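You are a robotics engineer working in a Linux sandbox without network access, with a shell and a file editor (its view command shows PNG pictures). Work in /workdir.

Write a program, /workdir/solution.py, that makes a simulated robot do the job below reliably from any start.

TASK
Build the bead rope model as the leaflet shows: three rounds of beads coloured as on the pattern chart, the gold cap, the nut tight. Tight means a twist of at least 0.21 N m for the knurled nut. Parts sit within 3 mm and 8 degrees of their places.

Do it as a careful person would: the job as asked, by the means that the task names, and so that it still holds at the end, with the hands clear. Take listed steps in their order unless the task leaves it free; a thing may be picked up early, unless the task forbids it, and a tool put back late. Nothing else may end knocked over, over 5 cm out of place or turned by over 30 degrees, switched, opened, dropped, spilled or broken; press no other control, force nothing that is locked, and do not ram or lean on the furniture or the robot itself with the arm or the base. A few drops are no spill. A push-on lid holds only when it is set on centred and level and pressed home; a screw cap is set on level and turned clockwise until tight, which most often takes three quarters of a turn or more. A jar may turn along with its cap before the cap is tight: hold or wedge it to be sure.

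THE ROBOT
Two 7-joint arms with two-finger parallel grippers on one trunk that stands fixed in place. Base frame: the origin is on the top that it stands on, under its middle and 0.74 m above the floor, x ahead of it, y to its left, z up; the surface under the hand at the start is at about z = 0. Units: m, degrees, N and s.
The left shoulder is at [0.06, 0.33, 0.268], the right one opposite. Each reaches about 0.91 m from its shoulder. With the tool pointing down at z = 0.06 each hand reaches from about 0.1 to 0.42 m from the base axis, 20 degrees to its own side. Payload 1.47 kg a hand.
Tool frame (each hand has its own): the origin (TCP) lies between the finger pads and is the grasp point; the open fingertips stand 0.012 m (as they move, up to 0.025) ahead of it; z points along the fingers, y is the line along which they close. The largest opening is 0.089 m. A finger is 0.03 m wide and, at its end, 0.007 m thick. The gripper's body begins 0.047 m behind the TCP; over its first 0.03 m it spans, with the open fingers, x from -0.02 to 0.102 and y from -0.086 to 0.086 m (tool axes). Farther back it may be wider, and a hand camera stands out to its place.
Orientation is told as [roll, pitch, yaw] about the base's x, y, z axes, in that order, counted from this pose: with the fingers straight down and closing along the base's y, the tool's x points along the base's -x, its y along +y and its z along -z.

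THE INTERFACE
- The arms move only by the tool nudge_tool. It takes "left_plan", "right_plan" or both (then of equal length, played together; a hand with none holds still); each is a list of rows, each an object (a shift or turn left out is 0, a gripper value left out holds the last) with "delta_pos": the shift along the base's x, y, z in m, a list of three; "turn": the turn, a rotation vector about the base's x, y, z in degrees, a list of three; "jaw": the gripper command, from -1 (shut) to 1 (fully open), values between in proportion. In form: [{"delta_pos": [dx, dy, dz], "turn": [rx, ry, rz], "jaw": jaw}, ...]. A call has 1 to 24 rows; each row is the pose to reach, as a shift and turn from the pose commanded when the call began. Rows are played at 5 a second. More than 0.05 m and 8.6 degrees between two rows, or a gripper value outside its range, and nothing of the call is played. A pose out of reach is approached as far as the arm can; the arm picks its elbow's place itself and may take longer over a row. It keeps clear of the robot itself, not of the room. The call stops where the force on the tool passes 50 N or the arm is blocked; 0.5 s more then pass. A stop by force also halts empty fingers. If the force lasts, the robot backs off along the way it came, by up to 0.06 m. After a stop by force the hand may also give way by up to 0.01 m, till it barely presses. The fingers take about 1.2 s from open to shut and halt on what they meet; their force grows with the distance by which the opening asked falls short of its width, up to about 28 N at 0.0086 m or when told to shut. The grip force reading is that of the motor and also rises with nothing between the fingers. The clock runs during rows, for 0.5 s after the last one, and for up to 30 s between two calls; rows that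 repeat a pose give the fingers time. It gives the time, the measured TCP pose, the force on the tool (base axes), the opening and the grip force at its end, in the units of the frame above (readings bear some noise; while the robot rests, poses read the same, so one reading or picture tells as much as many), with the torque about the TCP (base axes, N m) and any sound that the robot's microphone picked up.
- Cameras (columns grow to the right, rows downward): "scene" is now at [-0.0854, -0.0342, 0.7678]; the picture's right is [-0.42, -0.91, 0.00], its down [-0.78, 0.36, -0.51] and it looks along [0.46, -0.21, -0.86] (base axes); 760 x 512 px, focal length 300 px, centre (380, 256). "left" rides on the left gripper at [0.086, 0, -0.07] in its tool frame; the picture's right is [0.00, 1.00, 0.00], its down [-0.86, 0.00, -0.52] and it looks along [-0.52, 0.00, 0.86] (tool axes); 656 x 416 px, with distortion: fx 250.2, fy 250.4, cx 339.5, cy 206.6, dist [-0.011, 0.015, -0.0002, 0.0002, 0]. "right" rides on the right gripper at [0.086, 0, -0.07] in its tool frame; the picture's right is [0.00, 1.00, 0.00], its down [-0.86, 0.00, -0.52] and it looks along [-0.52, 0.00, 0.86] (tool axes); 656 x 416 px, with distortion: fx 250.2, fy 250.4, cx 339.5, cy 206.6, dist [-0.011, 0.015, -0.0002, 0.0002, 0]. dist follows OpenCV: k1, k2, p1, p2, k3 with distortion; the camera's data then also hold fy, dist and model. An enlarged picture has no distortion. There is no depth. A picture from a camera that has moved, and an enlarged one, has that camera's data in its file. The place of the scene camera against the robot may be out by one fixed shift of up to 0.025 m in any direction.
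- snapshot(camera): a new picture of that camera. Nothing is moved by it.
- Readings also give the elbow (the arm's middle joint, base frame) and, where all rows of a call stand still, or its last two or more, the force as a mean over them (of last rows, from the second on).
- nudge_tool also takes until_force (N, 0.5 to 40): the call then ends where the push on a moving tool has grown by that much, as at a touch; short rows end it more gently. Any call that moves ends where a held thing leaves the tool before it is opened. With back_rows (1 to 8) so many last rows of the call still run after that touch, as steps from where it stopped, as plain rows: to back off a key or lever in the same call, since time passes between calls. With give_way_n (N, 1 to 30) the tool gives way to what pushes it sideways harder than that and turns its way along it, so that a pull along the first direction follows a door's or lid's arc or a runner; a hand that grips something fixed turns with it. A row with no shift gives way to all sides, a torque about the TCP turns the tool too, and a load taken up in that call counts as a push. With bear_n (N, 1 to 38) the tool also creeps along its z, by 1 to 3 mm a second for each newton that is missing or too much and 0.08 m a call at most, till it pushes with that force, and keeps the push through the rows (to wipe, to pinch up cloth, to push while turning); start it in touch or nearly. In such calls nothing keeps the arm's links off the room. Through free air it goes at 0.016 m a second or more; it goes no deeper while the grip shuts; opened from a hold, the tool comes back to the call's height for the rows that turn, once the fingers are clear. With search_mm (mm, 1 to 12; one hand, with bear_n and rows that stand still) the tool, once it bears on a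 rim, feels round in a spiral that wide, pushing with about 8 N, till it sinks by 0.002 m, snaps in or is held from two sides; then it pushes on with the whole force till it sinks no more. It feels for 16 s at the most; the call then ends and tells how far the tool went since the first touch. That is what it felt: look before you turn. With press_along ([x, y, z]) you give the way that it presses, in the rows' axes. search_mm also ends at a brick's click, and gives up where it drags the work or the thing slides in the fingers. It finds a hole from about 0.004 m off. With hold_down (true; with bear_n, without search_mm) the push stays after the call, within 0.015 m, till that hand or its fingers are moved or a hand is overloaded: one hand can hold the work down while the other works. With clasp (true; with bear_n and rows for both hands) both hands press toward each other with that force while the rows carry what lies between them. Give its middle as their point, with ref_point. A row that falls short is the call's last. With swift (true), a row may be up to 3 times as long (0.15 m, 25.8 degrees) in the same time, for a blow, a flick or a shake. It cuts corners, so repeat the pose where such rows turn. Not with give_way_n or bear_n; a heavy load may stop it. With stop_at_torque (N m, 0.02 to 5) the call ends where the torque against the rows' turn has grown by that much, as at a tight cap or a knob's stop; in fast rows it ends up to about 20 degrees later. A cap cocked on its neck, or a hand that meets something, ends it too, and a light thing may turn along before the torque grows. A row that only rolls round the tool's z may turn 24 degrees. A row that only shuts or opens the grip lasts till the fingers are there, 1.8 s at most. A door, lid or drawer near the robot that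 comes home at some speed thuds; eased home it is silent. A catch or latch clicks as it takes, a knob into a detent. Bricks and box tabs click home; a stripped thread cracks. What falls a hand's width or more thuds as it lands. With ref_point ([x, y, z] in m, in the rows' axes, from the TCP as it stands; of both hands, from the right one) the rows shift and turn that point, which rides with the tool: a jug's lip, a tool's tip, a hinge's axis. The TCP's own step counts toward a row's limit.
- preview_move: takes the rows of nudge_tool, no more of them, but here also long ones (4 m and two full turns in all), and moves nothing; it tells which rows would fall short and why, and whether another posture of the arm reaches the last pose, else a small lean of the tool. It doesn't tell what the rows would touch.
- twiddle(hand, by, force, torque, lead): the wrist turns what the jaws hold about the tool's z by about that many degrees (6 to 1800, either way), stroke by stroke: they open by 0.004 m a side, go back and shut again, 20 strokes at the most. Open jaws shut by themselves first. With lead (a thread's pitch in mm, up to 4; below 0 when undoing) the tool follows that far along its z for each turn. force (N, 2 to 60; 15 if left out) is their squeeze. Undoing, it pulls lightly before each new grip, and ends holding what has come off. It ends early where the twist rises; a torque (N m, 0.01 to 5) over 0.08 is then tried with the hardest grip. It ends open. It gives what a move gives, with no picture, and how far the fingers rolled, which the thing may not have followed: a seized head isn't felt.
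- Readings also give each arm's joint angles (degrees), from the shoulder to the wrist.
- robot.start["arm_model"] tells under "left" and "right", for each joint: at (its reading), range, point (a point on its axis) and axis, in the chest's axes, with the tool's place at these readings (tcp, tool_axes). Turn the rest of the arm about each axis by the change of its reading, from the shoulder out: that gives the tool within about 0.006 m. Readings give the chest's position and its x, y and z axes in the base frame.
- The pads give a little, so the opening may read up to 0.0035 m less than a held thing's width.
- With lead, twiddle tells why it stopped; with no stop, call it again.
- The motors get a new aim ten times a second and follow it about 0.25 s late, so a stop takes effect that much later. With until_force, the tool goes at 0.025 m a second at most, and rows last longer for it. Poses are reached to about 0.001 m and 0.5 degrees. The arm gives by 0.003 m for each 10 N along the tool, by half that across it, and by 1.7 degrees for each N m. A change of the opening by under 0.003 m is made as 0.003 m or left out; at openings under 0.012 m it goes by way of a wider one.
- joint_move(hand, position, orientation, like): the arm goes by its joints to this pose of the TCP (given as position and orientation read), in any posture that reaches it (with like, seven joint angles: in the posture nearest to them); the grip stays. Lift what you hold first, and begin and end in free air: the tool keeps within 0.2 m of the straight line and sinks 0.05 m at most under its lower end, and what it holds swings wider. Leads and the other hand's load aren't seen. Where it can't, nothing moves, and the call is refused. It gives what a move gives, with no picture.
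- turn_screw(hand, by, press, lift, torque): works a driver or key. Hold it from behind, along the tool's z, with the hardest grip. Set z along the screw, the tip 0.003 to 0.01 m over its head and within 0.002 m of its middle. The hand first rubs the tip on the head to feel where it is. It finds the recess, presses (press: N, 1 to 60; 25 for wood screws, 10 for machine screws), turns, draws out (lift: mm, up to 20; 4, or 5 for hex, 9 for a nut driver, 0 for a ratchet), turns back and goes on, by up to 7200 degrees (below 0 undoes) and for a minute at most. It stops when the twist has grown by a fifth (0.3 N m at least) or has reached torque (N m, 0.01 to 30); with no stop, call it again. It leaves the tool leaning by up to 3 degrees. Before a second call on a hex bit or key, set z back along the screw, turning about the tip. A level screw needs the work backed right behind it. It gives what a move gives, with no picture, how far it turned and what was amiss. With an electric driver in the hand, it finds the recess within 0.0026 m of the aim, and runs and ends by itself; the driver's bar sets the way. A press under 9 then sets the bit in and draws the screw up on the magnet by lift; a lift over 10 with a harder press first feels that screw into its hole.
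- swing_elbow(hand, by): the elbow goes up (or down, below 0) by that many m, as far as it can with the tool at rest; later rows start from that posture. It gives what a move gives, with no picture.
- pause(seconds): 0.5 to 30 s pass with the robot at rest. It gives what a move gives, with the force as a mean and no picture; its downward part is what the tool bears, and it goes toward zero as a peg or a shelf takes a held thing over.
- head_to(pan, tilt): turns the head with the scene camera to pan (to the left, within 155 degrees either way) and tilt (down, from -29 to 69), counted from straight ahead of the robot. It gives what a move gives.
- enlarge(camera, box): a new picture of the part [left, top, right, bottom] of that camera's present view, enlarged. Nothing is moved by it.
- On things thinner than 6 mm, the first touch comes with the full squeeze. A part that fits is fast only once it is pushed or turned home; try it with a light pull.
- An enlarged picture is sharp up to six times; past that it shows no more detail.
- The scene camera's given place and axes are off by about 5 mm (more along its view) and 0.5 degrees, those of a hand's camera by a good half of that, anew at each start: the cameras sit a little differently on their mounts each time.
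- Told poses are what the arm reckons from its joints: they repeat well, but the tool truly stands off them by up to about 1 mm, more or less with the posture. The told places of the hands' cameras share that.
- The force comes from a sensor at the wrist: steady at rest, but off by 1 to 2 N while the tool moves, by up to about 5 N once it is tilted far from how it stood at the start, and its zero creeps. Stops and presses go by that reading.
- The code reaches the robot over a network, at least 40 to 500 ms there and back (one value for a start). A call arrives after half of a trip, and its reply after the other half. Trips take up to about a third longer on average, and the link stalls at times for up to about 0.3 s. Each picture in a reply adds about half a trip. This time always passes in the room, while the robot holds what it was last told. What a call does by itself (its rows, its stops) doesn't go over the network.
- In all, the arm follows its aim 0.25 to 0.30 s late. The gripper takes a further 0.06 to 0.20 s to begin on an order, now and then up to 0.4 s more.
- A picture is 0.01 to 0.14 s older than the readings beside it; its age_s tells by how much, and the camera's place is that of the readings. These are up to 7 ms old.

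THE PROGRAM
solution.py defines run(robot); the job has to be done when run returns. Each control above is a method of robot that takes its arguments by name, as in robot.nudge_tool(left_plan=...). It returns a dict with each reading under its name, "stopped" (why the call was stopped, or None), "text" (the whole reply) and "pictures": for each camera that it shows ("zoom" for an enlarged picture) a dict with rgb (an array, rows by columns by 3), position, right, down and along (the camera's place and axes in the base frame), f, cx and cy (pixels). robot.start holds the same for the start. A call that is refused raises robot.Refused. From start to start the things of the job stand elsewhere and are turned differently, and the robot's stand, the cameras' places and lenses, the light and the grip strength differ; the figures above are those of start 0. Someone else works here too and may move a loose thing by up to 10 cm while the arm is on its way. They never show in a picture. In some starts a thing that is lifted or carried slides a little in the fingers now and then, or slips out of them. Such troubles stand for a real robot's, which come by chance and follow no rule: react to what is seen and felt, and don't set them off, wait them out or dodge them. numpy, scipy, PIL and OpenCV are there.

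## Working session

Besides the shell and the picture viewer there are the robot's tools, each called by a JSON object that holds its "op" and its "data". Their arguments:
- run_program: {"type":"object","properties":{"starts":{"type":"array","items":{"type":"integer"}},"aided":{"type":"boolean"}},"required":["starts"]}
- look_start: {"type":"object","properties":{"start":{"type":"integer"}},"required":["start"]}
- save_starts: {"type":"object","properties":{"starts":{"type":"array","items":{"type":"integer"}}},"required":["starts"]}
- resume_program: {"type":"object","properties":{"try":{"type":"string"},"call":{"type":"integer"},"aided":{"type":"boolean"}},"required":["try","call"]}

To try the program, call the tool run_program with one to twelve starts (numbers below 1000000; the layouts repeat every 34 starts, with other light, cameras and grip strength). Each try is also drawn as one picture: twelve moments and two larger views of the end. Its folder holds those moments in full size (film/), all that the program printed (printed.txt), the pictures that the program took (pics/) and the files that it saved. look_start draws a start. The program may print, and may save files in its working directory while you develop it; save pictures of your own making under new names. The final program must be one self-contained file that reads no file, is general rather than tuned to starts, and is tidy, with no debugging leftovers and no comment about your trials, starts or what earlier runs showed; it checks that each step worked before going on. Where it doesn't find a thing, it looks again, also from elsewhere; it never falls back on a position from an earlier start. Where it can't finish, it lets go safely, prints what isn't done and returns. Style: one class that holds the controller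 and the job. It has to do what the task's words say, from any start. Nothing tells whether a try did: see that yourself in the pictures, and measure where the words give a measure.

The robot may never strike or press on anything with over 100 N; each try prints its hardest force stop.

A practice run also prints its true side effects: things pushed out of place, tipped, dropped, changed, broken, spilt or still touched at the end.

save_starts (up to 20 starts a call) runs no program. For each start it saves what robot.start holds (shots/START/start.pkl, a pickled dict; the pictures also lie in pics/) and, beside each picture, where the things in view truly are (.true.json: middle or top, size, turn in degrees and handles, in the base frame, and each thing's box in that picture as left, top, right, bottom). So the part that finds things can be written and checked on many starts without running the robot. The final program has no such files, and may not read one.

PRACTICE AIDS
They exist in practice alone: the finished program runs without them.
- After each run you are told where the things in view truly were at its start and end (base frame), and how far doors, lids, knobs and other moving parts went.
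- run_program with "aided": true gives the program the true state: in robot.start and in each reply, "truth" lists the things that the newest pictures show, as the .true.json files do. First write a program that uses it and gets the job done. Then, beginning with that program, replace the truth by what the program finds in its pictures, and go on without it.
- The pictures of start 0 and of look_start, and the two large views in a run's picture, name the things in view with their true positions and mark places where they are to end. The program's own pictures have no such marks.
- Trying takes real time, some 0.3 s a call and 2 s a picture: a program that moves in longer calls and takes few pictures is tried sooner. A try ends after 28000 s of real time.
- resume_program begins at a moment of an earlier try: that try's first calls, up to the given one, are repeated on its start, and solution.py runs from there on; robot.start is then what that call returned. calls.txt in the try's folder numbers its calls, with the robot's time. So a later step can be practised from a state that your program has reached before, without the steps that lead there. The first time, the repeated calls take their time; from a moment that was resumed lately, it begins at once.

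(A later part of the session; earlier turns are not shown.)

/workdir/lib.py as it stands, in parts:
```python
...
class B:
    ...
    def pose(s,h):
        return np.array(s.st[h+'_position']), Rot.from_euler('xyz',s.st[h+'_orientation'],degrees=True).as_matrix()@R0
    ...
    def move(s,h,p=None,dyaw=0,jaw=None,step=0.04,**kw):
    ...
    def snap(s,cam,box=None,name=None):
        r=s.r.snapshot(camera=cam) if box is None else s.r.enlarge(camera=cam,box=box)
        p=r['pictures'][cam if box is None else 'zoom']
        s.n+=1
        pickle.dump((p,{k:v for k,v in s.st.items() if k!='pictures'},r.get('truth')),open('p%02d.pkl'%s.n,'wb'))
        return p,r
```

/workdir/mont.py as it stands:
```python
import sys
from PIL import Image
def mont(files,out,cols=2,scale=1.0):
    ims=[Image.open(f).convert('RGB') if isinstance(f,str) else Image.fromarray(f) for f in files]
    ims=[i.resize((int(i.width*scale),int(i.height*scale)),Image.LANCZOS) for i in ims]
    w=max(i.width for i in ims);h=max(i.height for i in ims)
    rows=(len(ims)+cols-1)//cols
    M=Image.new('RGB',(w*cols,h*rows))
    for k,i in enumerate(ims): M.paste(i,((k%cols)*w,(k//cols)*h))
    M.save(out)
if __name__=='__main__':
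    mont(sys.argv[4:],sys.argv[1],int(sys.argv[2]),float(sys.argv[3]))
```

```bash
cd /workdir; cut -c1-420 runs/004*/printed.txt; ls runs/004*/pics | grep png | tr '\n' ' '
```

```text
2.4 left [0.2993, 0.3008, 0.3499] [-0.2, 0.0, 0.0] F [-0.6, -0.3, -0.1] T [0.05, -0.09, -0.01] w 0.089 0.1 q [32.2, -48.5, -14.7, 134.1, -10.8, 93.3, -158.4] el [-0.09, 0.44, 0.4998]
5.1 right [0.4274, -0.1279, 0.3002] [-0.2, 0.3, 30.0] F [0.1, 0.2, 0.4] T [-0.03, 0.01, 0.0] w 0.089 0.1 q [-56.1, -39.5, 64.3, 114.7, 34.8, 86.0, 149.0] el [0.005, -0.1639, 0.5091]
6.5 right [0.4284, -0.1278, 0.1698] [0.0, 0.4, 30.0] F [-0.1, 0.2, 0.4] T [-0.02, 0.0, 0.0] w 0.089 0.1 q [-59.9, -40.4, 78.8, 129.5, 43.4, 67.5, 145.4] el [0.0129, -0.1471, 0.498]
dict_keys(['stopped', 'text', 'taken', 'truth', 'pictures']) [{'name': 'pin stand', 'centre': [0.426, -0.168, 0.068], 'size': [0.136, 0.136, 0.135], 'yaw': -46.0, 'tilt': 0, 'foot_top_z': [0.0, 0.135]}, {'name': 'pink model bead', 'centre': [0.346, -0.518, 0.011], 'size': [0.029, 0.029, 0.022], 'yaw': 155.0, 'tilt': 0, 'foot_top_z': [0.0, 0.022]}, {'name': 'yellow model bead', 'centre': [0.61, -0.285, 0.011], 'size':
9.2 right [0.4286, -0.1278, 0.1693] [0.2, 0.1, 90.1] F [-0.2, 0.0, 0.2] T [0.01, -0.02, 0.0] w 0.089 0.1 q [-53.4, -25.5, 77.0, 131.2, 29.4, 58.8, 95.8] el [0.032, -0.2071, 0.5379]
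11.8 right [0.4284, -0.1277, 0.1699] [0.2, 0.0, 150.2] F [0.1, -0.3, 0.1] T [0.04, 0.01, 0.0] w 0.089 0.1 q [-42.3, -14.5, 68.7, 132.3, 16.6, 54.4, 45.6] el [0.052, -0.2568, 0.5561]
14.4 right [0.4287, -0.1277, 0.1694] [0.1, 0.1, -149.9] F [-0.1, -0.2, 0.0] T [0.04, -0.03, 0.0] w 0.089 0.1 q [-30.3, -9.8, 57.7, 132.8, 10.2, 52.8, -9.2] el [0.0629, -0.281, 0.5622]
17.0 right [0.4286, -0.1277, 0.1698] [0.2, 0.2, -89.9] F [0.1, 0.0, 0.1] T [0.01, 0.01, 0.0] w 0.089 0.0 q [-21.1, -8.1, 48.8, 133.0, 7.8, 52.4, -67.5] el [0.067, -0.2911, 0.5631]
18.7 right [0.428, -0.1285, 0.2502] [0.4, 0.2, -90.0] F [0.1, 0.0, 0.4] T [0.0, 0.02, 0.0] w 0.089 0.0 q [-22.2, -16.0, 46.5, 124.5, 12.6, 66.8, -71.8] el [0.032, -0.2772, 0.56]
22.3 right [0.2896, -0.0797, 0.2497] [-0.1, 0.3, 150.1] F [0.0, -0.3, 0.0] T [0.05, 0.0, 0.01] w 0.089 0.0 q [-27.5, -56.4, 54.4, 135.0, 42.5, 87.0, 37.6] el [-0.122, -0.1869, 0.456]
23.8 right [0.2901, -0.0807, 0.0998] [0.2, 0.2, 150.1] F [-0.1, -0.1, 0.4] T [0.03, -0.01, 0.01] w 0.089 0.1 q [-31.0, -54.3, 77.0, 148.4, 59.5, 66.2, 32.9] el [-0.1122, -0.1672, 0.4489]
[{'name': 'pin stand', 'centre': [0.424, -0.186, 0.068], 'size': [0.136, 0.136, 0.135], 'yaw': -46.0, 'tilt': 0, 'foot_top_z': [0.0, 0.135]}, {'name': 'pink model bead', 'centre': [0.346, -0.518, 0.011], 'size': [0.029, 0.029, 0.022], 'yaw': 155.0, 'tilt': 0, 'foot_top_z': [0.0, 0.022]}, {'name': 'yellow model bead', 'centre': [0.61, -0.285, 0.011], 'size': [0.029, 0.029, 0.022], 'yaw': -57.0, 'tilt': 0, 'foot_top_z'
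[{'name': 'pin stand', 'centre': [0.424, -0.186, 0.068], 'size': [0.136, 0.136, 0.135], 'yaw': -46.0, 'tilt': 0, 'foot_top_z': [0.0, 0.135]}, {'name': 'pink model bead', 'centre': [0.346, -0.518, 0.011], 'size': [0.029, 0.029, 0.022], 'yaw': 155.0, 'tilt': 0, 'foot_top_z': [0.0, 0.022]}, {'name': 'yellow model bead', 'centre': [0.61, -0.285, 0.011], 'size': [0.029, 0.029, 0.022], 'yaw': -57.0, 'tilt': 0, 'foot_top_z'
25.6 right [0.2909, -0.0798, 0.2501] [-0.2, 0.3, 150.1] F [0.2, -0.3, 0.0] T [0.04, 0.02, 0.0] w 0.089 0.1 q [-27.5, -56.1, 54.3, 135.0, 42.5, 86.7, 37.6] el [-0.1213, -0.188, 0.457]
28.8 right [0.4291, -0.3885, 0.2502] [0.0, 0.2, 150.2] F [-0.1, -0.1, -0.1] T [0.01, -0.02, 0.0] w 0.089 0.0 q [-55.0, -26.3, 39.9, 132.4, 17.7, 69.1, 5.3] el [0.034, -0.234, 0.5491]
30.6 right [0.4303, -0.3905, 0.0702] [-0.1, 0.2, 150.2] F [-0.1, -0.1, 0.2] T [0.01, -0.02, 0.0] w 0.089 0.0 q [-59.5, -1.6, 50.4, 148.1, 2.2, 32.8, 18.9] el [0.1081, -0.3309, 0.5618]
[{'name': 'pin stand', 'centre': [0.424, -0.186, 0.068], 'size': [0.136, 0.136, 0.135], 'yaw': -46.0, 'tilt': 0, 'foot_top_z': [0.0, 0.135]}, {'name': 'pink model bead', 'centre': [0.346, -0.518, 0.011], 'size': [0.029, 0.029, 0.022], 'yaw': 155.0, 'tilt': 0, 'foot_top_z': [0.0, 0.022]}, {'name': 'yellow model bead', 'centre': [0.61, -0.285, 0.011], 'size': [0.029, 0.029, 0.022], 'yaw': -57.0, 'tilt': 0, 'foot_top_z'
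[{'name': 'pin stand', 'centre': [0.424, -0.186, 0.068], 'size': [0.136, 0.136, 0.135], 'yaw': -46.0, 'tilt': 0, 'foot_top_z': [0.0, 0.135]}, {'name': 'pink model bead', 'centre': [0.346, -0.518, 0.011], 'size': [0.029, 0.029, 0.022], 'yaw': 155.0, 'tilt': 0, 'foot_top_z': [0.0, 0.022]}, {'name': 'yellow model bead', 'centre': [0.61, -0.285, 0.011], 'size': [0.029, 0.029, 0.022], 'yaw': -57.0, 'tilt': 0, 'foot_top_z'
33.4 right [0.4297, -0.3913, 0.0697] [-0.1, 0.2, 150.2] F [0.1, -0.1, 0.0] T [0.01, 0.0, 0.0] w 0.0445 0.0 q [-59.5, -1.6, 50.3, 148.2, 2.3, 32.6, 18.7] el [0.1081, -0.3309, 0.5618]
34.9 right [0.4296, -0.3913, 0.0697] [-0.1, 0.2, 150.2] F [0.0, 0.1, -0.1] T [-0.01, 0.0, 0.01] w 0.0314 0.0 q [-59.5, -1.6, 50.3, 148.2, 2.3, 32.6, 18.7] el [0.1081, -0.3309, 0.5618]
36.3 right [0.4296, -0.3913, 0.0696] [-0.1, 0.2, 150.2] F [-0.1, 0.2, -0.1] T [-0.03, -0.02, 0.0] w 0.0173 0.1 q [-59.5, -1.6, 50.3, 148.2, 2.3, 32.6, 18.7] el [0.1081, -0.3309, 0.5618]
37.8 right [0.4297, -0.3913, 0.0696] [-0.1, 0.2, 150.2] F [-0.2, 0.1, -0.1] T [-0.02, -0.03, 0.0] w 0.0 20.7 q [-59.5, -1.6, 50.3, 148.2, 2.3, 32.6, 18.8] el [0.1081, -0.3309, 0.5618]
000_left.png 000_right.png 000_scene.png 005_right.png 006_zoom.png 008_right.png 009_zoom.png 012_right.png 013_zoom.png 015_right.png 016_zoom.png 019_right.png 020_zoom.png 025_right.png 026_zoom.png 031_right.png 032_zoom.png 034_right.png 037_right.png 039_right.png 041_right.png 
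```

```bash
cd /workdir/runs/004*/pics; python3 ../../../mont.py ../../../v/a.png 3 1 005_right.png 008_right.png 012_right.png 015_right.png 019_right.png 025_right.png 031_right.png 037_right.png 041_right.png; grep -o "'name': '[a-z ]*'" ../printed.txt | sort | uniq -c; cat 005_right.json 006_zoom.json
```

```text
      5 'name': 'pin stand'
     25 'name': 'pink model bead'
     25 'name': 'teal model bead'
     25 'name': 'yellow model bead'
{"position": [0.3538, -0.1719, 0.2397], "right": [-0.5004, 0.8658, -0.0011], "down": [0.743, 0.4301, 0.5128], "along": [0.4445, 0.2558, -0.8585], "f": 250.2, "cx": 339.5, "cy": 206.6, "fy": 250.4, "dist": [-0.011, 0.015, -0.0002, 0.0002, 0], "model": "radial", "age_s": 0.023}{"position": [0.3538, -0.172, 0.2394], "right": [-0.5002, 0.8659, -0.0012], "down": [0.7426, 0.4298, 0.5136], "along": [0.4453, 0.256, -0.858], "f": 682.3, "cx": 326.5, "cy": 237.8, "age_s": 0.045}
```

View /workdir/v/a.png

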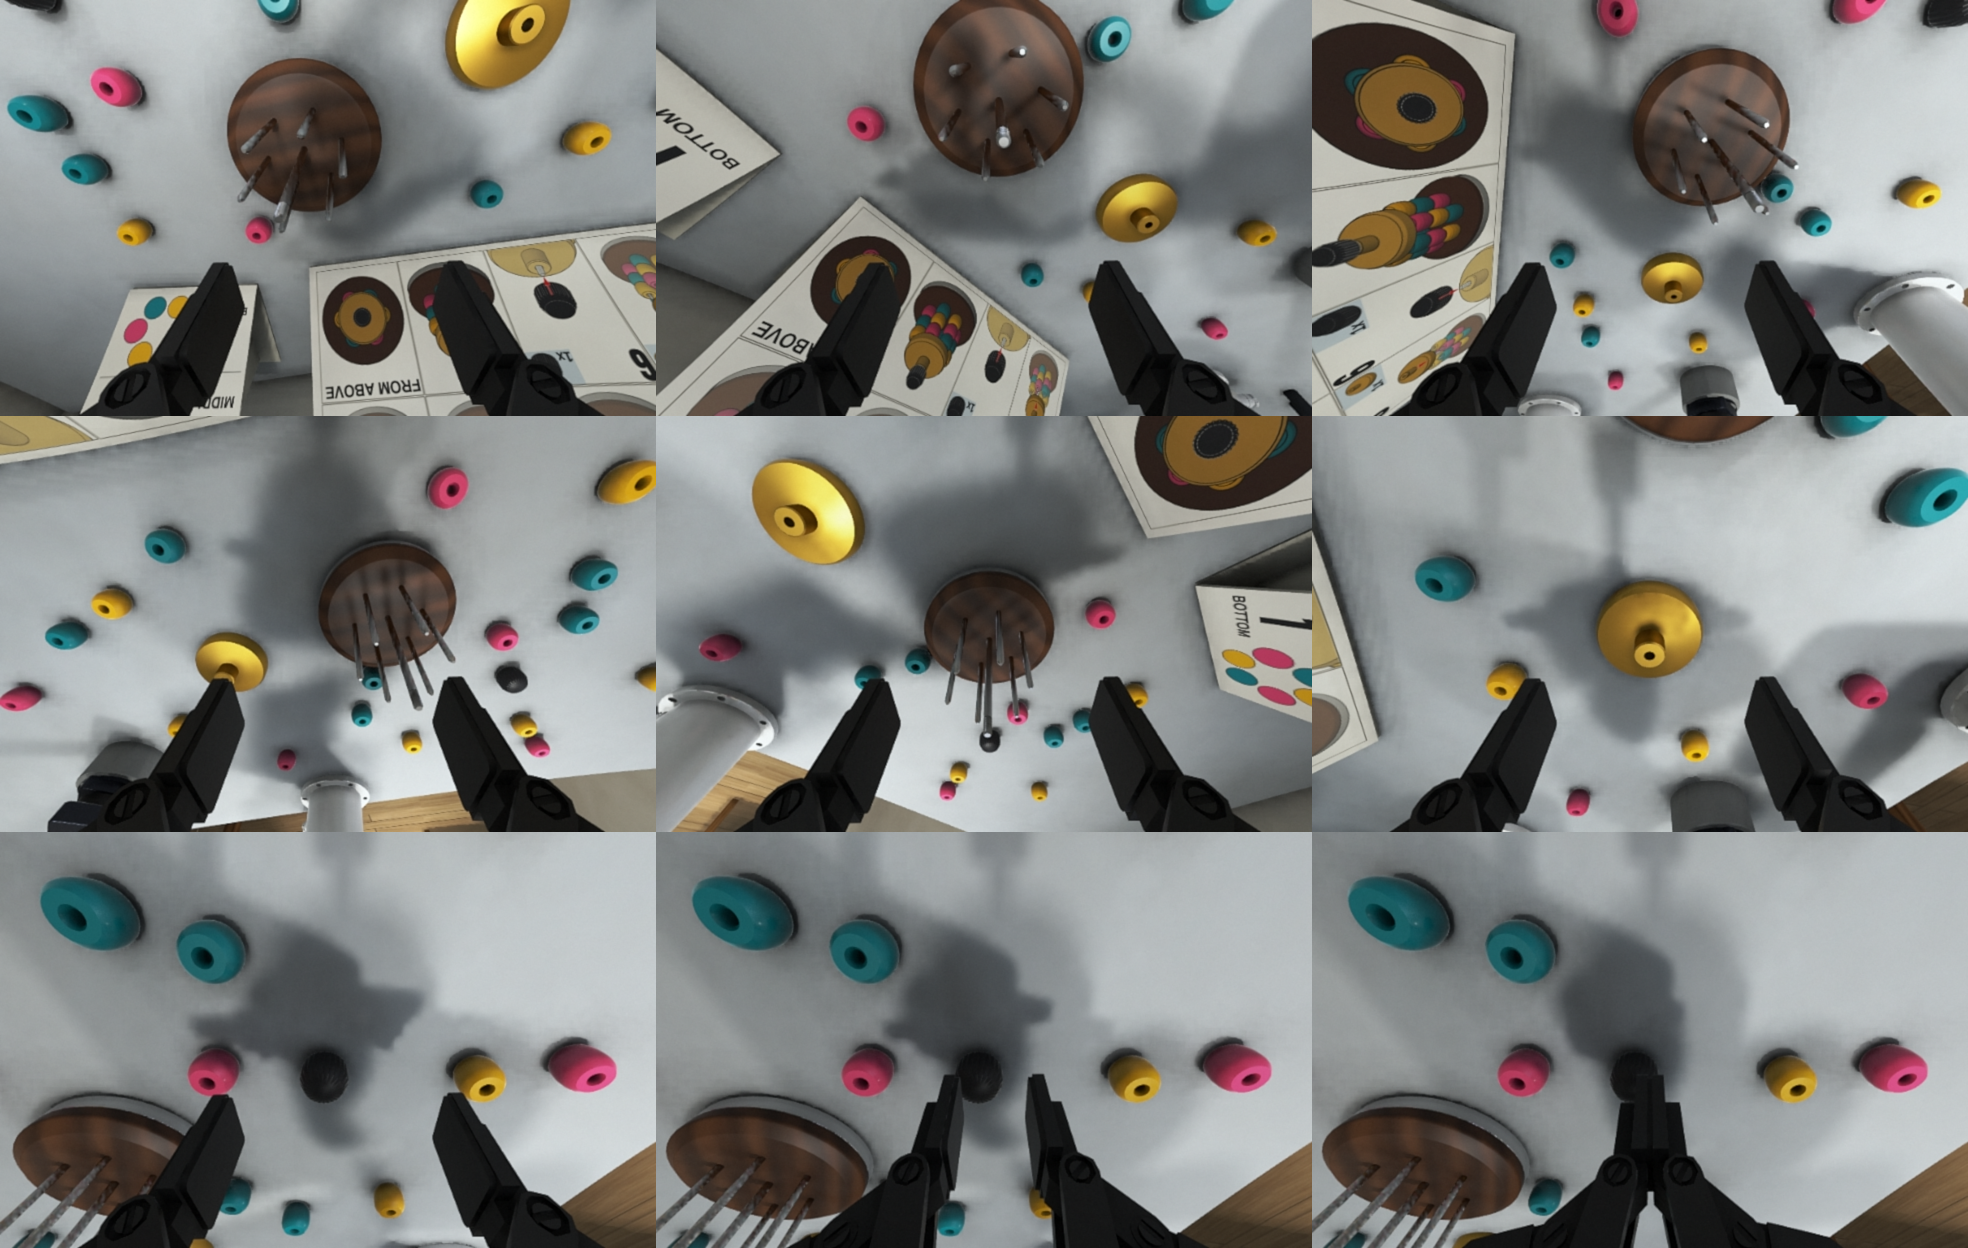

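```bash
cd /workdir/runs/004*/pics; python3 ../../../mont.py ../../../v/a.png 2 1.2 016_zoom.png 020_zoom.png 026_zoom.png 032_zoom.png
```

```text
(no output)
```

View /workdir/v/a.png

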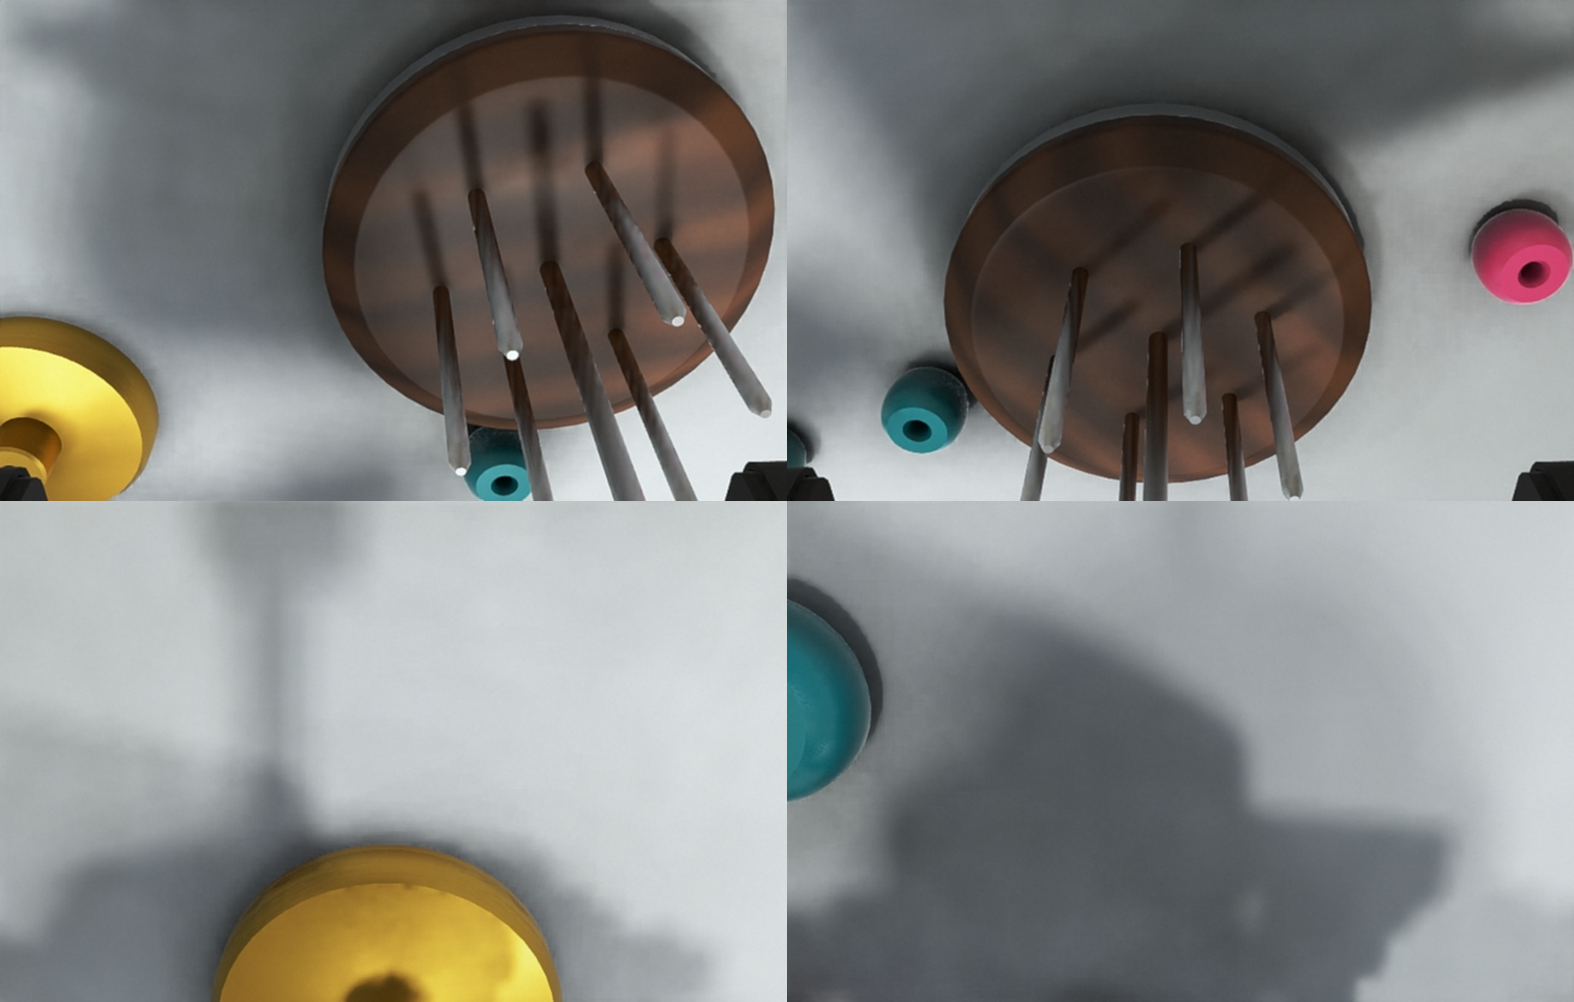

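```bash
cd /workdir; cat >> lib.py <<'EOF'
    def campose(s,h):
        p,R=s.pose(h)
        return p+R@[0.086,0,-0.07], R@np.array([[0,1,0],[-0.856,0,-0.517],[-0.517,0,0.856]]).T
    def zoom(s,h,P,rad):
        c,M=s.campose(h); v=M.T@(np.array(P)-c)
        u=np.array([339.5,206.6])+250.2*v[:2]/v[2]
        r=max(250.2*rad/v[2]*np.linalg.norm(v)/v[2],35)
        box=[int(max(0,u[0]-r*1.55)),int(max(0,u[1]-r)),int(min(656,u[0]+r*1.55)),int(min(416,u[1]+r))]
        return s.snap(h,box)
EOF
cat lib.py > solution.py; cat >> solution.py <<'EOF'
def run(robot):
    b=B(robot)
    b.move('left',[0.3,0.3,0.35])
    S=np.array([0.428,-0.128,0])
    b.move('right',S+[0,0,0.3],dyaw=30)
    b.move('right',S+[0,0,0.17])
    robot.pause(seconds=3)
    p,r=b.snap('right')
    S=np.array(r['truth'][0]['centre']); S[2]=0; print(S)
    b.move('right',S+[0,0,0.17])
    for i in range(5):
        b.zoom('right',S+[0,0,0.06],0.075)
        if i<4: b.move('right',None,dyaw=65)
    b.move('right',S+[0,0,0.25])
    N=np.array([0.43,-0.39,0]); C=np.array([0.285,-0.075,0])
    b.move('right',N+[0,0,0.25])
    b.move('right',N+[0,0,0.05])
    for i in range(3):
        b.zoom('right',N+[0,0,0.01],0.025)
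        b.zoom('right',[0.46,-0.317,0.011],0.025)
        if i<2: b.move('right',None,dyaw=-100)
    b.move('right',N+[0,0,0.25])
    b.move('right',C+[0,0,0.25])
    b.move('right',C+[0,0,0.08])
    for i in range(3):
        b.zoom('right',C+[0,0,0.02],0.05)
        if i<2: b.move('right',None,dyaw=40)
EOF
```

```text
(no output)
```

{"op": "run_program", "data": {"starts": [1], "aided": true}}

```text
start 1: the program ran to its end; ended at 46 s after 34 calls; force stops 0; side effects: none; picture: runs/005_start1/film.png
truly, at the start (base frame, m): pin stand middle [0.428, -0.128, 0.068], turned -47.0 degrees; pink model bead middle [0.346, -0.518, 0.011], turned 155.0 degrees; yellow model bead middle [0.61, -0.285, 0.011], turned -57.0 degrees; teal model bead middle [0.515, -0.369, 0.011], turned -50.0 degrees; pink model bead middle [0.131, -0.204, 0.011], turned -134.0 degrees; yellow model bead middle [0.297, 0.055, 0.011], turned 169.0 degrees; teal model bead middle [0.552, -0.335, 0.011], turned 162.0 degrees; teal model bead middle [0.342, -0.226, 0.011], turned -140.0 degrees; pink model bead middle [0.67, -0.486, 0.011], turned 1.0 degrees; yellow model bead middle [0.262, -0.348, 0.011], turned 21.0 degrees; teal model bead middle [0.277, -0.251, 0.011], turned -119.0 degrees; pink model bead middle [0.46, -0.317, 0.011], turned 5.0 degrees; yellow model bead middle [0.37, -0.461, 0.011], turned -176.0 degrees; yellow model bead middle [0.507, -0.524, 0.011], turned 31.0 degrees; teal model bead middle [0.382, 0.02, 0.011], turned -167.0 degrees; pink model bead middle [0.539, -0.166, 0.011], turned 167.0 degrees
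truly, at the end (base frame, m): pin stand middle [0.428, -0.128, 0.068], turned -47.0 degrees; pink model bead middle [0.346, -0.518, 0.011], turned 155.0 degrees; yellow model bead middle [0.61, -0.285, 0.011], turned -57.0 degrees; teal model bead middle [0.515, -0.369, 0.011], turned -50.0 degrees; pink model bead middle [0.131, -0.204, 0.011], turned -134.0 degrees; yellow model bead middle [0.297, 0.055, 0.011], turned 169.0 degrees; teal model bead middle [0.552, -0.335, 0.011], turned 162.0 degrees; teal model bead middle [0.342, -0.226, 0.011], turned -140.0 degrees; pink model bead middle [0.67, -0.486, 0.011], turned 1.0 degrees; yellow model bead middle [0.262, -0.348, 0.011], turned 21.0 degrees; teal model bead middle [0.277, -0.251, 0.011], turned -119.0 degrees; pink model bead middle [0.46, -0.317, 0.011], turned 5.0 degrees; yellow model bead middle [0.37, -0.461, 0.011], turned -176.0 degrees; yellow model bead middle [0.507, -0.524, 0.011], turned 31.0 degrees; teal model bead middle [0.382, 0.02, 0.011], turned -167.0 degrees; pink model bead middle [0.539, -0.166, 0.011], turned 167.0 degrees
, 0.2] T [0.0, -0.02, 0.0] w 0.089 0.1 q [-52.4, -24.4, 76.3, 131.4, 28.1, 58.1, 91.7] el [0.0331, -0.212, 0.54]
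17.2 right [0.4287, -0.1281, 0.1702] [-0.1, 0.1, 160.0] F [-0.1, -0.9, 0.4] T [0.11, -0.02, 0.0] w 0.089 0.0 q [-39.5, -13.4, 66.1, 132.5, 15.2, 53.8, 36.9] el [0.0542, -0.263, 0.5581]
19.9 right [0.4287, -0.1281, 0.1698] [-0.1, 0.1, -135.0] F [-0.1, -0.1, 0.4] T [0.02, -0.02, 0.0] w 0.089 0.1 q [-28.9, -9.4, 56.2, 132.7, 10.0, 52.9, -24.1] el [0.0641, -0.283, 0.562]
22.5 right [0.4289, -0.1281, 0.17] [0.0, 0.0, -69.9] F [-0.1, -0.1, 0.1] T [0.02, -0.02, 0.0] w 0.089 0.1 q [-19.6, -7.6, 47.3, 132.7, 7.1, 52.7, -86.9] el [0.07, -0.292, 0.5628]
24.0 right [0.4278, -0.1277, 0.2498] [0.1, 0.1, -70.1] F [0.0, -0.1, -0.1] T [0.01, -0.01, 0.0] w 0.089 0.1 q [-20.9, -15.1, 45.6, 124.2, 11.8, 66.9, -90.9] el [0.0351, -0.2798, 0.5599]
26.0 right [0.4302, -0.3904, 0.2502] [0.0, 0.2, -70.1] F [-0.2, 0.0, 0.2] T [-0.02, -0.03, 0.01] w 0.089 0.2 q [-31.8, -20.3, 19.9, 132.3, 7.6, 67.2, -125.9] el [0.0219, -0.2861, 0.5601]
27.9 right [0.4299, -0.3893, 0.0499] [-0.1, 0.2, -70.0] F [-0.1, 0.4, 0.0] T [-0.05, -0.03, 0.0] w 0.089 0.0 q [-30.7, 2.7, 21.3, 148.4, -1.8, 29.3, -117.8] el [0.1232, -0.345, 0.5578]
31.5 right [0.43, -0.3897, 0.0502] [-0.1, -0.1, -170.1] F [0.1, -0.2, -0.1] T [0.03, 0.02, 0.01] w 0.089 0.0 q [-25.6, 2.5, 16.2, 148.5, -1.4, 29.3, -18.1] el [0.1231, -0.344, 0.5588]
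35.1 right [0.4301, -0.3899, 0.0498] [-0.1, -0.1, 89.9] F [0.0, -0.2, 0.0] T [0.03, -0.01, 0.0] w 0.089 0.1 q [-20.7, 2.5, 11.3, 148.6, -0.8, 28.9, 81.4] el [0.1231, -0.3429, 0.5591]
37.3 right [0.4289, -0.3891, 0.2504] [-0.1, 0.0, 90.0] F [0.0, 0.0, -0.4] T [0.0, 0.01, 0.0] w 0.089 0.1 q [-24.8, -20.1, 14.0, 132.7, 5.3, 66.7, 76.2] el [0.018, -0.296, 0.5611]
39.9 right [0.2863, -0.0753, 0.2504] [-0.1, 0.0, 90.0] F [0.0, -0.1, 0.0] T [0.03, -0.01, 0.0] w 0.089 0.0 q [-6.0, -38.8, 44.2, 136.8, 26.8, 74.7, 113.7] el [-0.0902, -0.278, 0.5201]
41.6 right [0.2843, -0.0752, 0.0797] [0.1, 0.1, 90.0] F [-0.3, -0.3, 0.0] T [0.04, -0.04, 0.01] w 0.089 0.0 q [-14.6, -19.9, 66.4, 153.1, 29.7, 39.1, 116.6] el [-0.0051, -0.2631, 0.5511]
43.4 right [0.2845, -0.0755, 0.0794] [-0.1, 0.0, 130.2] F [0.3, 0.0, -0.4] T [0.0, 0.04, 0.0] w 0.089 0.0 q [-6.8, -15.9, 58.2, 153.9, 22.9, 36.8, 81.5] el [0.012, -0.2791, 0.5569]
45.3 right [0.2847, -0.0755, 0.0794] [-0.1, 0.1, 170.2] F [0.0, -0.2, 0.0] T [0.04, -0.01, 0.0] w 0.089 0.0 q [0.4, -13.5, 50.4, 154.2, 17.8, 35.7, 45.2] el [0.024, -0.2901, 0.5611]
```

```bash
cd /workdir; cut -c1-60 runs/005*/printed.txt | tail -22; cd runs/005*/pics;  python3 ../../../mont.py ../../../v/a.png 3 1 $(ls *zoom.png)
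```

```text
3.2 left [0.3004, 0.2997, 0.3502] [0.0, 0.0, 0.0] F [0.0, 0.
5.9 right [0.4279, -0.1281, 0.2998] [-0.1, 0.3, 30.1] F [0.1
7.3 right [0.4272, -0.1278, 0.17] [0.0, 0.4, 30.1] F [-0.2, 
[ 0.428 -0.128  0.   ]
12.0 right [0.429, -0.1278, 0.1703] [0.0, 0.2, 30.1] F [0.0,
14.6 right [0.4291, -0.1281, 0.1701] [0.0, 0.1, 95.2] F [-0.
17.2 right [0.4287, -0.1281, 0.1702] [-0.1, 0.1, 160.0] F [-
19.9 right [0.4287, -0.1281, 0.1698] [-0.1, 0.1, -135.0] F [
22.5 right [0.4289, -0.1281, 0.17] [0.0, 0.0, -69.9] F [-0.1
24.0 right [0.4278, -0.1277, 0.2498] [0.1, 0.1, -70.1] F [0.
26.0 right [0.4302, -0.3904, 0.2502] [0.0, 0.2, -70.1] F [-0
27.9 right [0.4299, -0.3893, 0.0499] [-0.1, 0.2, -70.0] F [-
31.5 right [0.43, -0.3897, 0.0502] [-0.1, -0.1, -170.1] F [0
35.1 right [0.4301, -0.3899, 0.0498] [-0.1, -0.1, 89.9] F [0
37.3 right [0.4289, -0.3891, 0.2504] [-0.1, 0.0, 90.0] F [0.
39.9 right [0.2863, -0.0753, 0.2504] [-0.1, 0.0, 90.0] F [0.
41.6 right [0.2843, -0.0752, 0.0797] [0.1, 0.1, 90.0] F [-0.
43.4 right [0.2845, -0.0755, 0.0794] [-0.1, 0.0, 130.2] F [0
45.3 right [0.2847, -0.0755, 0.0794] [-0.1, 0.1, 170.2] F [0
```

View /workdir/v/a.png

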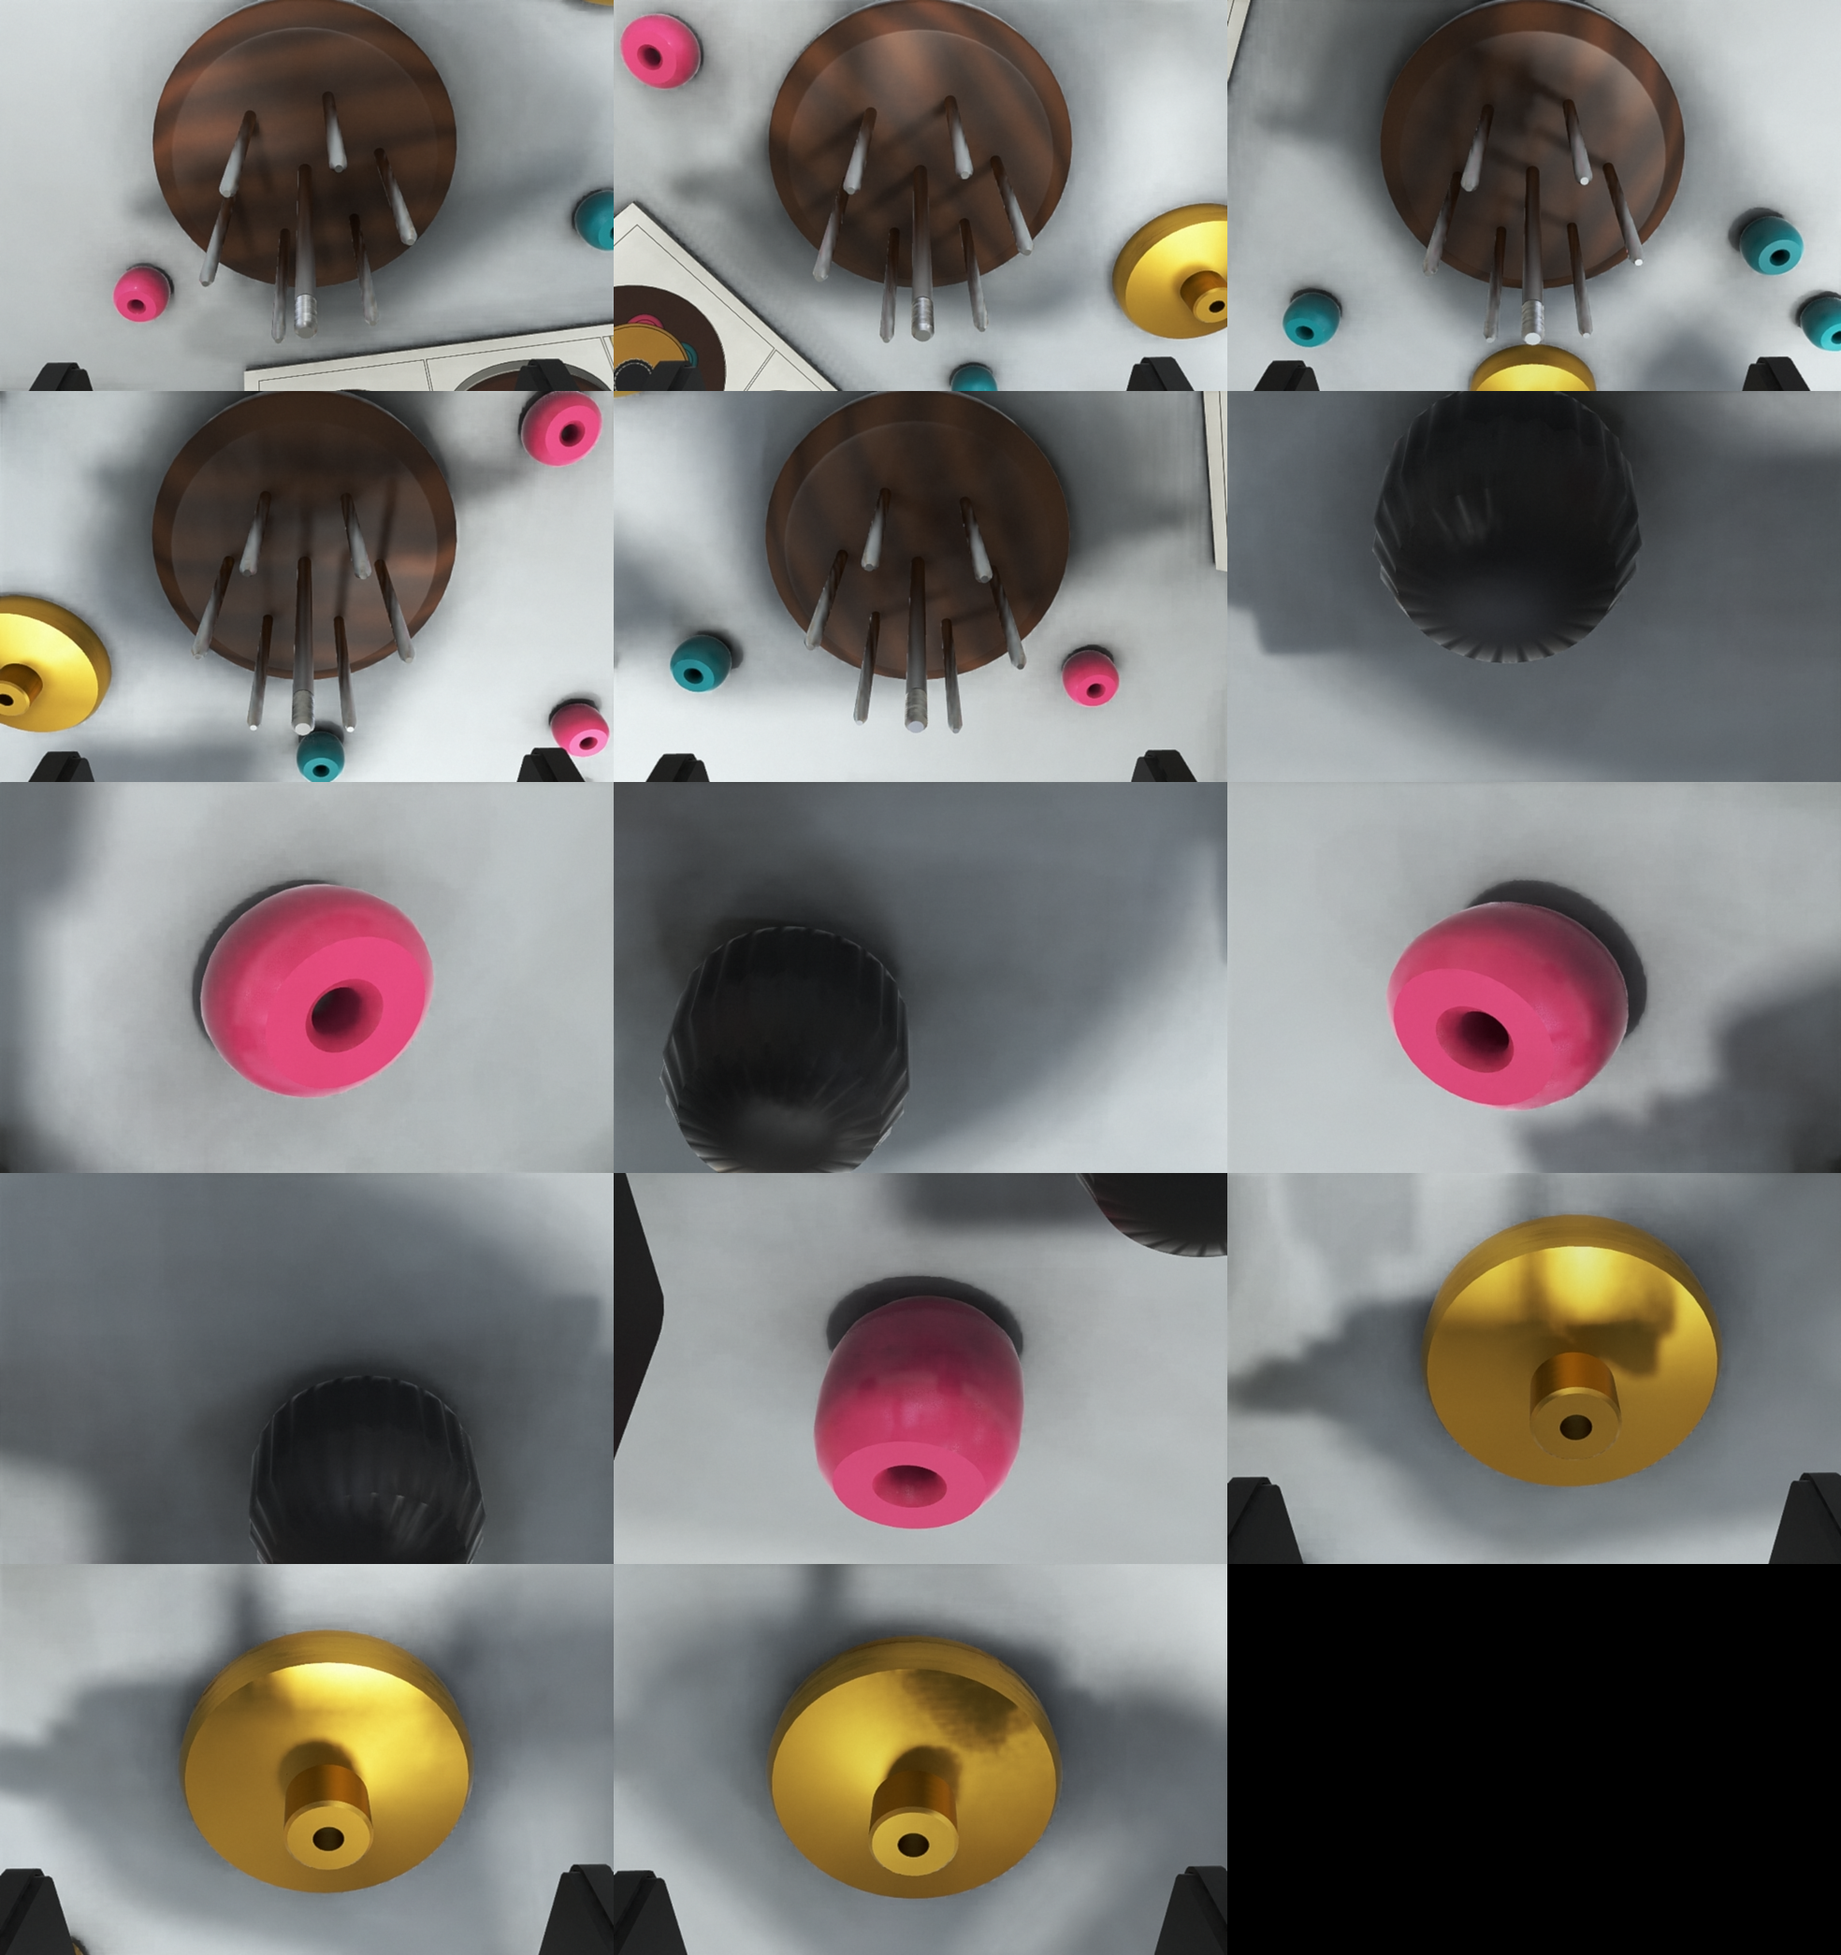

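```bash
cd /workdir; cat > m1.py <<'EOF'
import pickle,glob,numpy as np
from scipy.optimize import least_squares
from scipy.spatial.transform import Rotation as Rot
P=[pickle.load(open(f,'rb')) for f in sorted(glob.glob('runs/005*/p*.pkl'))][1:]
print([p[0]['rgb'].shape for p in P])
k=1968/1872
def loc(i,u,v): return np.array([u*k-(i%3)*656, v*k-(i//3)*418])
def proj(p,X,e):
    M=np.array([p['right'],p['down'],p['along']]).T
    c=p['position']+M@e[:3]; M=M@Rot.from_rotvec(e[3:]).as_matrix()
    v=(np.atleast_2d(X)-c)@M
    return np.array([p['cx'],p['cy']])+p['f']*v[:,:2]/v[:,2:]
tips=[[(344,171),(230,196),(209,287),(283,345),(379,326),(417,245),(311,336)],
[(982,177),(866,193),(833,281),(902,344),(1000,333),(1044,255),(938,339)],
[(1611,184),(1494,190),(1452,275),(1515,342),(1614,340),(1666,266),(1559,344)],
[(369,585),(252,583),(202,664),(258,740),(356,741),(416,669),(309,740)],
[(1001,589),(884,576),(824,657),(875,733),(972,741),(1038,676),(932,739)]]
bases={0:[(334,98),(255,118),None,(290,238),(360,223),(386,157),(310,173)],3:[(352,507),(270,505),(233,570),(272,630),(344,631),(388,573),(310,571)],4:[(982,511),(900,502),(857,564),(889,627),(962,634),None,(934,571)]}
def model(x,z,zc):
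    a=x[2]+np.arange(6)*np.pi/3
    return np.vstack([np.c_[x[0]+x[3]*np.cos(a),x[1]+x[3]*np.sin(a),np.full(6,z)],[x[0],x[1],zc]])
def res(x):
    r=[]
    for i,t in enumerate(tips):
        for T,M in [(t,model(x,x[4],x[5])),(bases.get(i,[]),model(x,x[6],x[6]))]:
            U=proj(P[i][0],M,x[7:13])
            for q in T:
                if q is None: continue
                d=loc(i,*q)-U; r+=list(d[np.argmin((d**2).sum(1))])
    return np.r_[r,x[7:10]/0.003,x[10:13]/0.005,(x[5]-0.135)/0.0002]
best=min((least_squares(res,np.r_[0.428,-0.128,a,0.035,0.1,0.135,0.025,np.zeros(6)],x_scale=1e-3) for a in np.arange(0,1,0.2)),key=lambda s:s.cost)
x=best.x; print(np.round(x,4),np.degrees(x[2]),np.sqrt(np.mean(best.fun**2)))
np.save('e5.npy',x)
EOF
python3 m1.py
```

```text
[(418, 656, 3), (418, 656, 3), (418, 656, 3), (418, 656, 3), (418, 656, 3), (418, 656, 3), (418, 656, 3), (418, 656, 3), (418, 656, 3), (418, 656, 3), (418, 656, 3), (418, 656, 3), (418, 656, 3), (418, 656, 3)]
[ 4.275e-01 -1.295e-01  2.364e-01  3.300e-02  1.020e-01  1.350e-01
  2.780e-02  1.000e-04 -3.700e-03  7.000e-04 -4.900e-03  3.900e-03
  2.500e-03] 13.546314645736645 0.8115085108573503
```

```bash
cd /workdir; cat > m2.py <<'EOF'
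exec(open('m1.py').read().split('tips=')[0])
import cv2
x=np.load('e5.npy'); e=x[7:13]
def cam(p):
    M=np.array([p['right'],p['down'],p['along']]).T
    return p['position']+M@e[:3], M@Rot.from_rotvec(e[3:]).as_matrix()
def ray(i,u,v):
    p=P[i][0]; c,M=cam(p); q=loc(i,u,v)
    d=M@np.array([(q[0]-p['cx'])/p['f'],(q[1]-p['cy'])/p['f'],1]); return c,d/np.linalg.norm(d)
def onz(i,u,v,z):
    c,d=ray(i,u,v); return c+d*(z-c[2])/d[2]
def tri(obs):
    A=np.zeros((3,3));b=np.zeros(3)
    for o in obs:
        c,d=ray(*o); Q=np.eye(3)-np.outer(d,d); A+=Q; b+=Q@c
    return np.linalg.solve(A,b)
B=tri([(6,350,1032),(8,1499,1056),(10,925,1511)]); print('bead top',B)
print('csk',np.linalg.norm(onz(10,887,1509,B[2])-onz(10,963,1513,B[2])),'flat',np.linalg.norm(onz(10,846,1506,B[2])-onz(10,1003,1514,B[2])))
print('belly',np.linalg.norm(onz(10,830,1445,B[2]-0.011)-onz(10,1041,1440,B[2]-0.011)))
C=tri([(11,1602,1451),(12,334,1869),(13,928,1876)]); print('cap top',C)
print('hole',np.linalg.norm(onz(12,318,1869,C[2])-onz(12,350,1869,C[2])),'knob',np.linalg.norm(onz(12,289,1865,C[2]-0.001)-onz(12,380,1865,C[2]-0.001)))
def rz(i,u,v,ax,r):
    zs=np.arange(0,0.06,0.0001); return zs[np.argmin([abs(np.linalg.norm(onz(i,u,v,z)[:2]-ax[:2])-r) for z in zs])]
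print('knob foot z',rz(12,334,1794,C,0.011))
for z in (0.008,0.01,0.012):
    r=np.linalg.norm(onz(12,188,1805,z)-onz(12,477,1805,z))/2; print(z,r,rz(12,333,1690,C,r),rz(12,330,1924,C,r),rz(12,333,1658,C,r))
for z in (0.01,0.015,0.02):
    print('nut',z,[(np.round((onz(i,a,v,z)+onz(i,b,v,z))/2,4),np.linalg.norm(onz(i,a,v,z)-onz(i,b,v,z))) for i,a,b,v in [(5,1396,1669,548),(7,671,925,1098),(9,253,493,1540)]])
N=tri([(5,1531,618),(7,797,1150)]); print(N)
print('base',[ (z,np.linalg.norm(onz(3,155,545,z)-onz(3,464,545,z))) for z in (0.02,0.022)], np.linalg.norm(onz(3,174,555,0.028)-onz(3,444,555,0.028)))
print('pin',np.linalg.norm(onz(3,244,575,0.097)-onz(3,263,575,0.097)),'rod',np.linalg.norm(onz(3,298,725,0.13)-onz(3,320,725,0.13)))
EOF
python3 m2.py
```

```text
[(418, 656, 3), (418, 656, 3), (418, 656, 3), (418, 656, 3), (418, 656, 3), (418, 656, 3), (418, 656, 3), (418, 656, 3), (418, 656, 3), (418, 656, 3), (418, 656, 3), (418, 656, 3), (418, 656, 3), (418, 656, 3)]
bead top [ 0.45918979 -0.31714741  0.02256498]
csk 0.009980335203021651 flat 0.020601722375463868
belly 0.02971401863230309
cap top [ 0.27476984 -0.0730124   0.0345097 ]
hole 0.007653511538169921 knob 0.021861830844802903
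knob foot z 0.0187
0.008 0.03989806552339841 0.0193 0.013600000000000001 0.0
0.01 0.039321948926246734 0.018000000000000002 0.0142 0.0
0.012 0.03874583232909507 0.016800000000000002 0.014700000000000001 0.0
nut 0.01 [(array([ 0.423 , -0.3807,  0.01  ]), np.float64(0.032823802018804575)), (array([ 0.4148, -0.376 ,  0.01  ]), np.float64(0.03316388951897163)), (array([ 0.4209, -0.3708,  0.01  ]), np.float64(0.03259696626097038))]
nut 0.015 [(array([ 0.4219, -0.3773,  0.015 ]), np.float64(0.03128582773404573)), (array([ 0.4196, -0.376 ,  0.015 ]), np.float64(0.03161565704648612)), (array([ 0.4213, -0.3759,  0.015 ]), np.float64(0.031069516894605465))]
nut 0.02 [(array([ 0.4208, -0.3738,  0.02  ]), np.float64(0.029747853449286876)), (array([ 0.4244, -0.376 ,  0.02  ]), np.float64(0.030067424574000672)), (array([ 0.4217, -0.3811,  0.02  ]), np.float64(0.029542067528240654))]
[ 0.42234899 -0.37716995  0.02673872]
base [(0.02, np.float64(0.13346656871732954)), (0.022, np.float64(0.13223595293449622))] 0.11349483326607142
pin 0.005458632720634995 rod 0.005756858984135346
```

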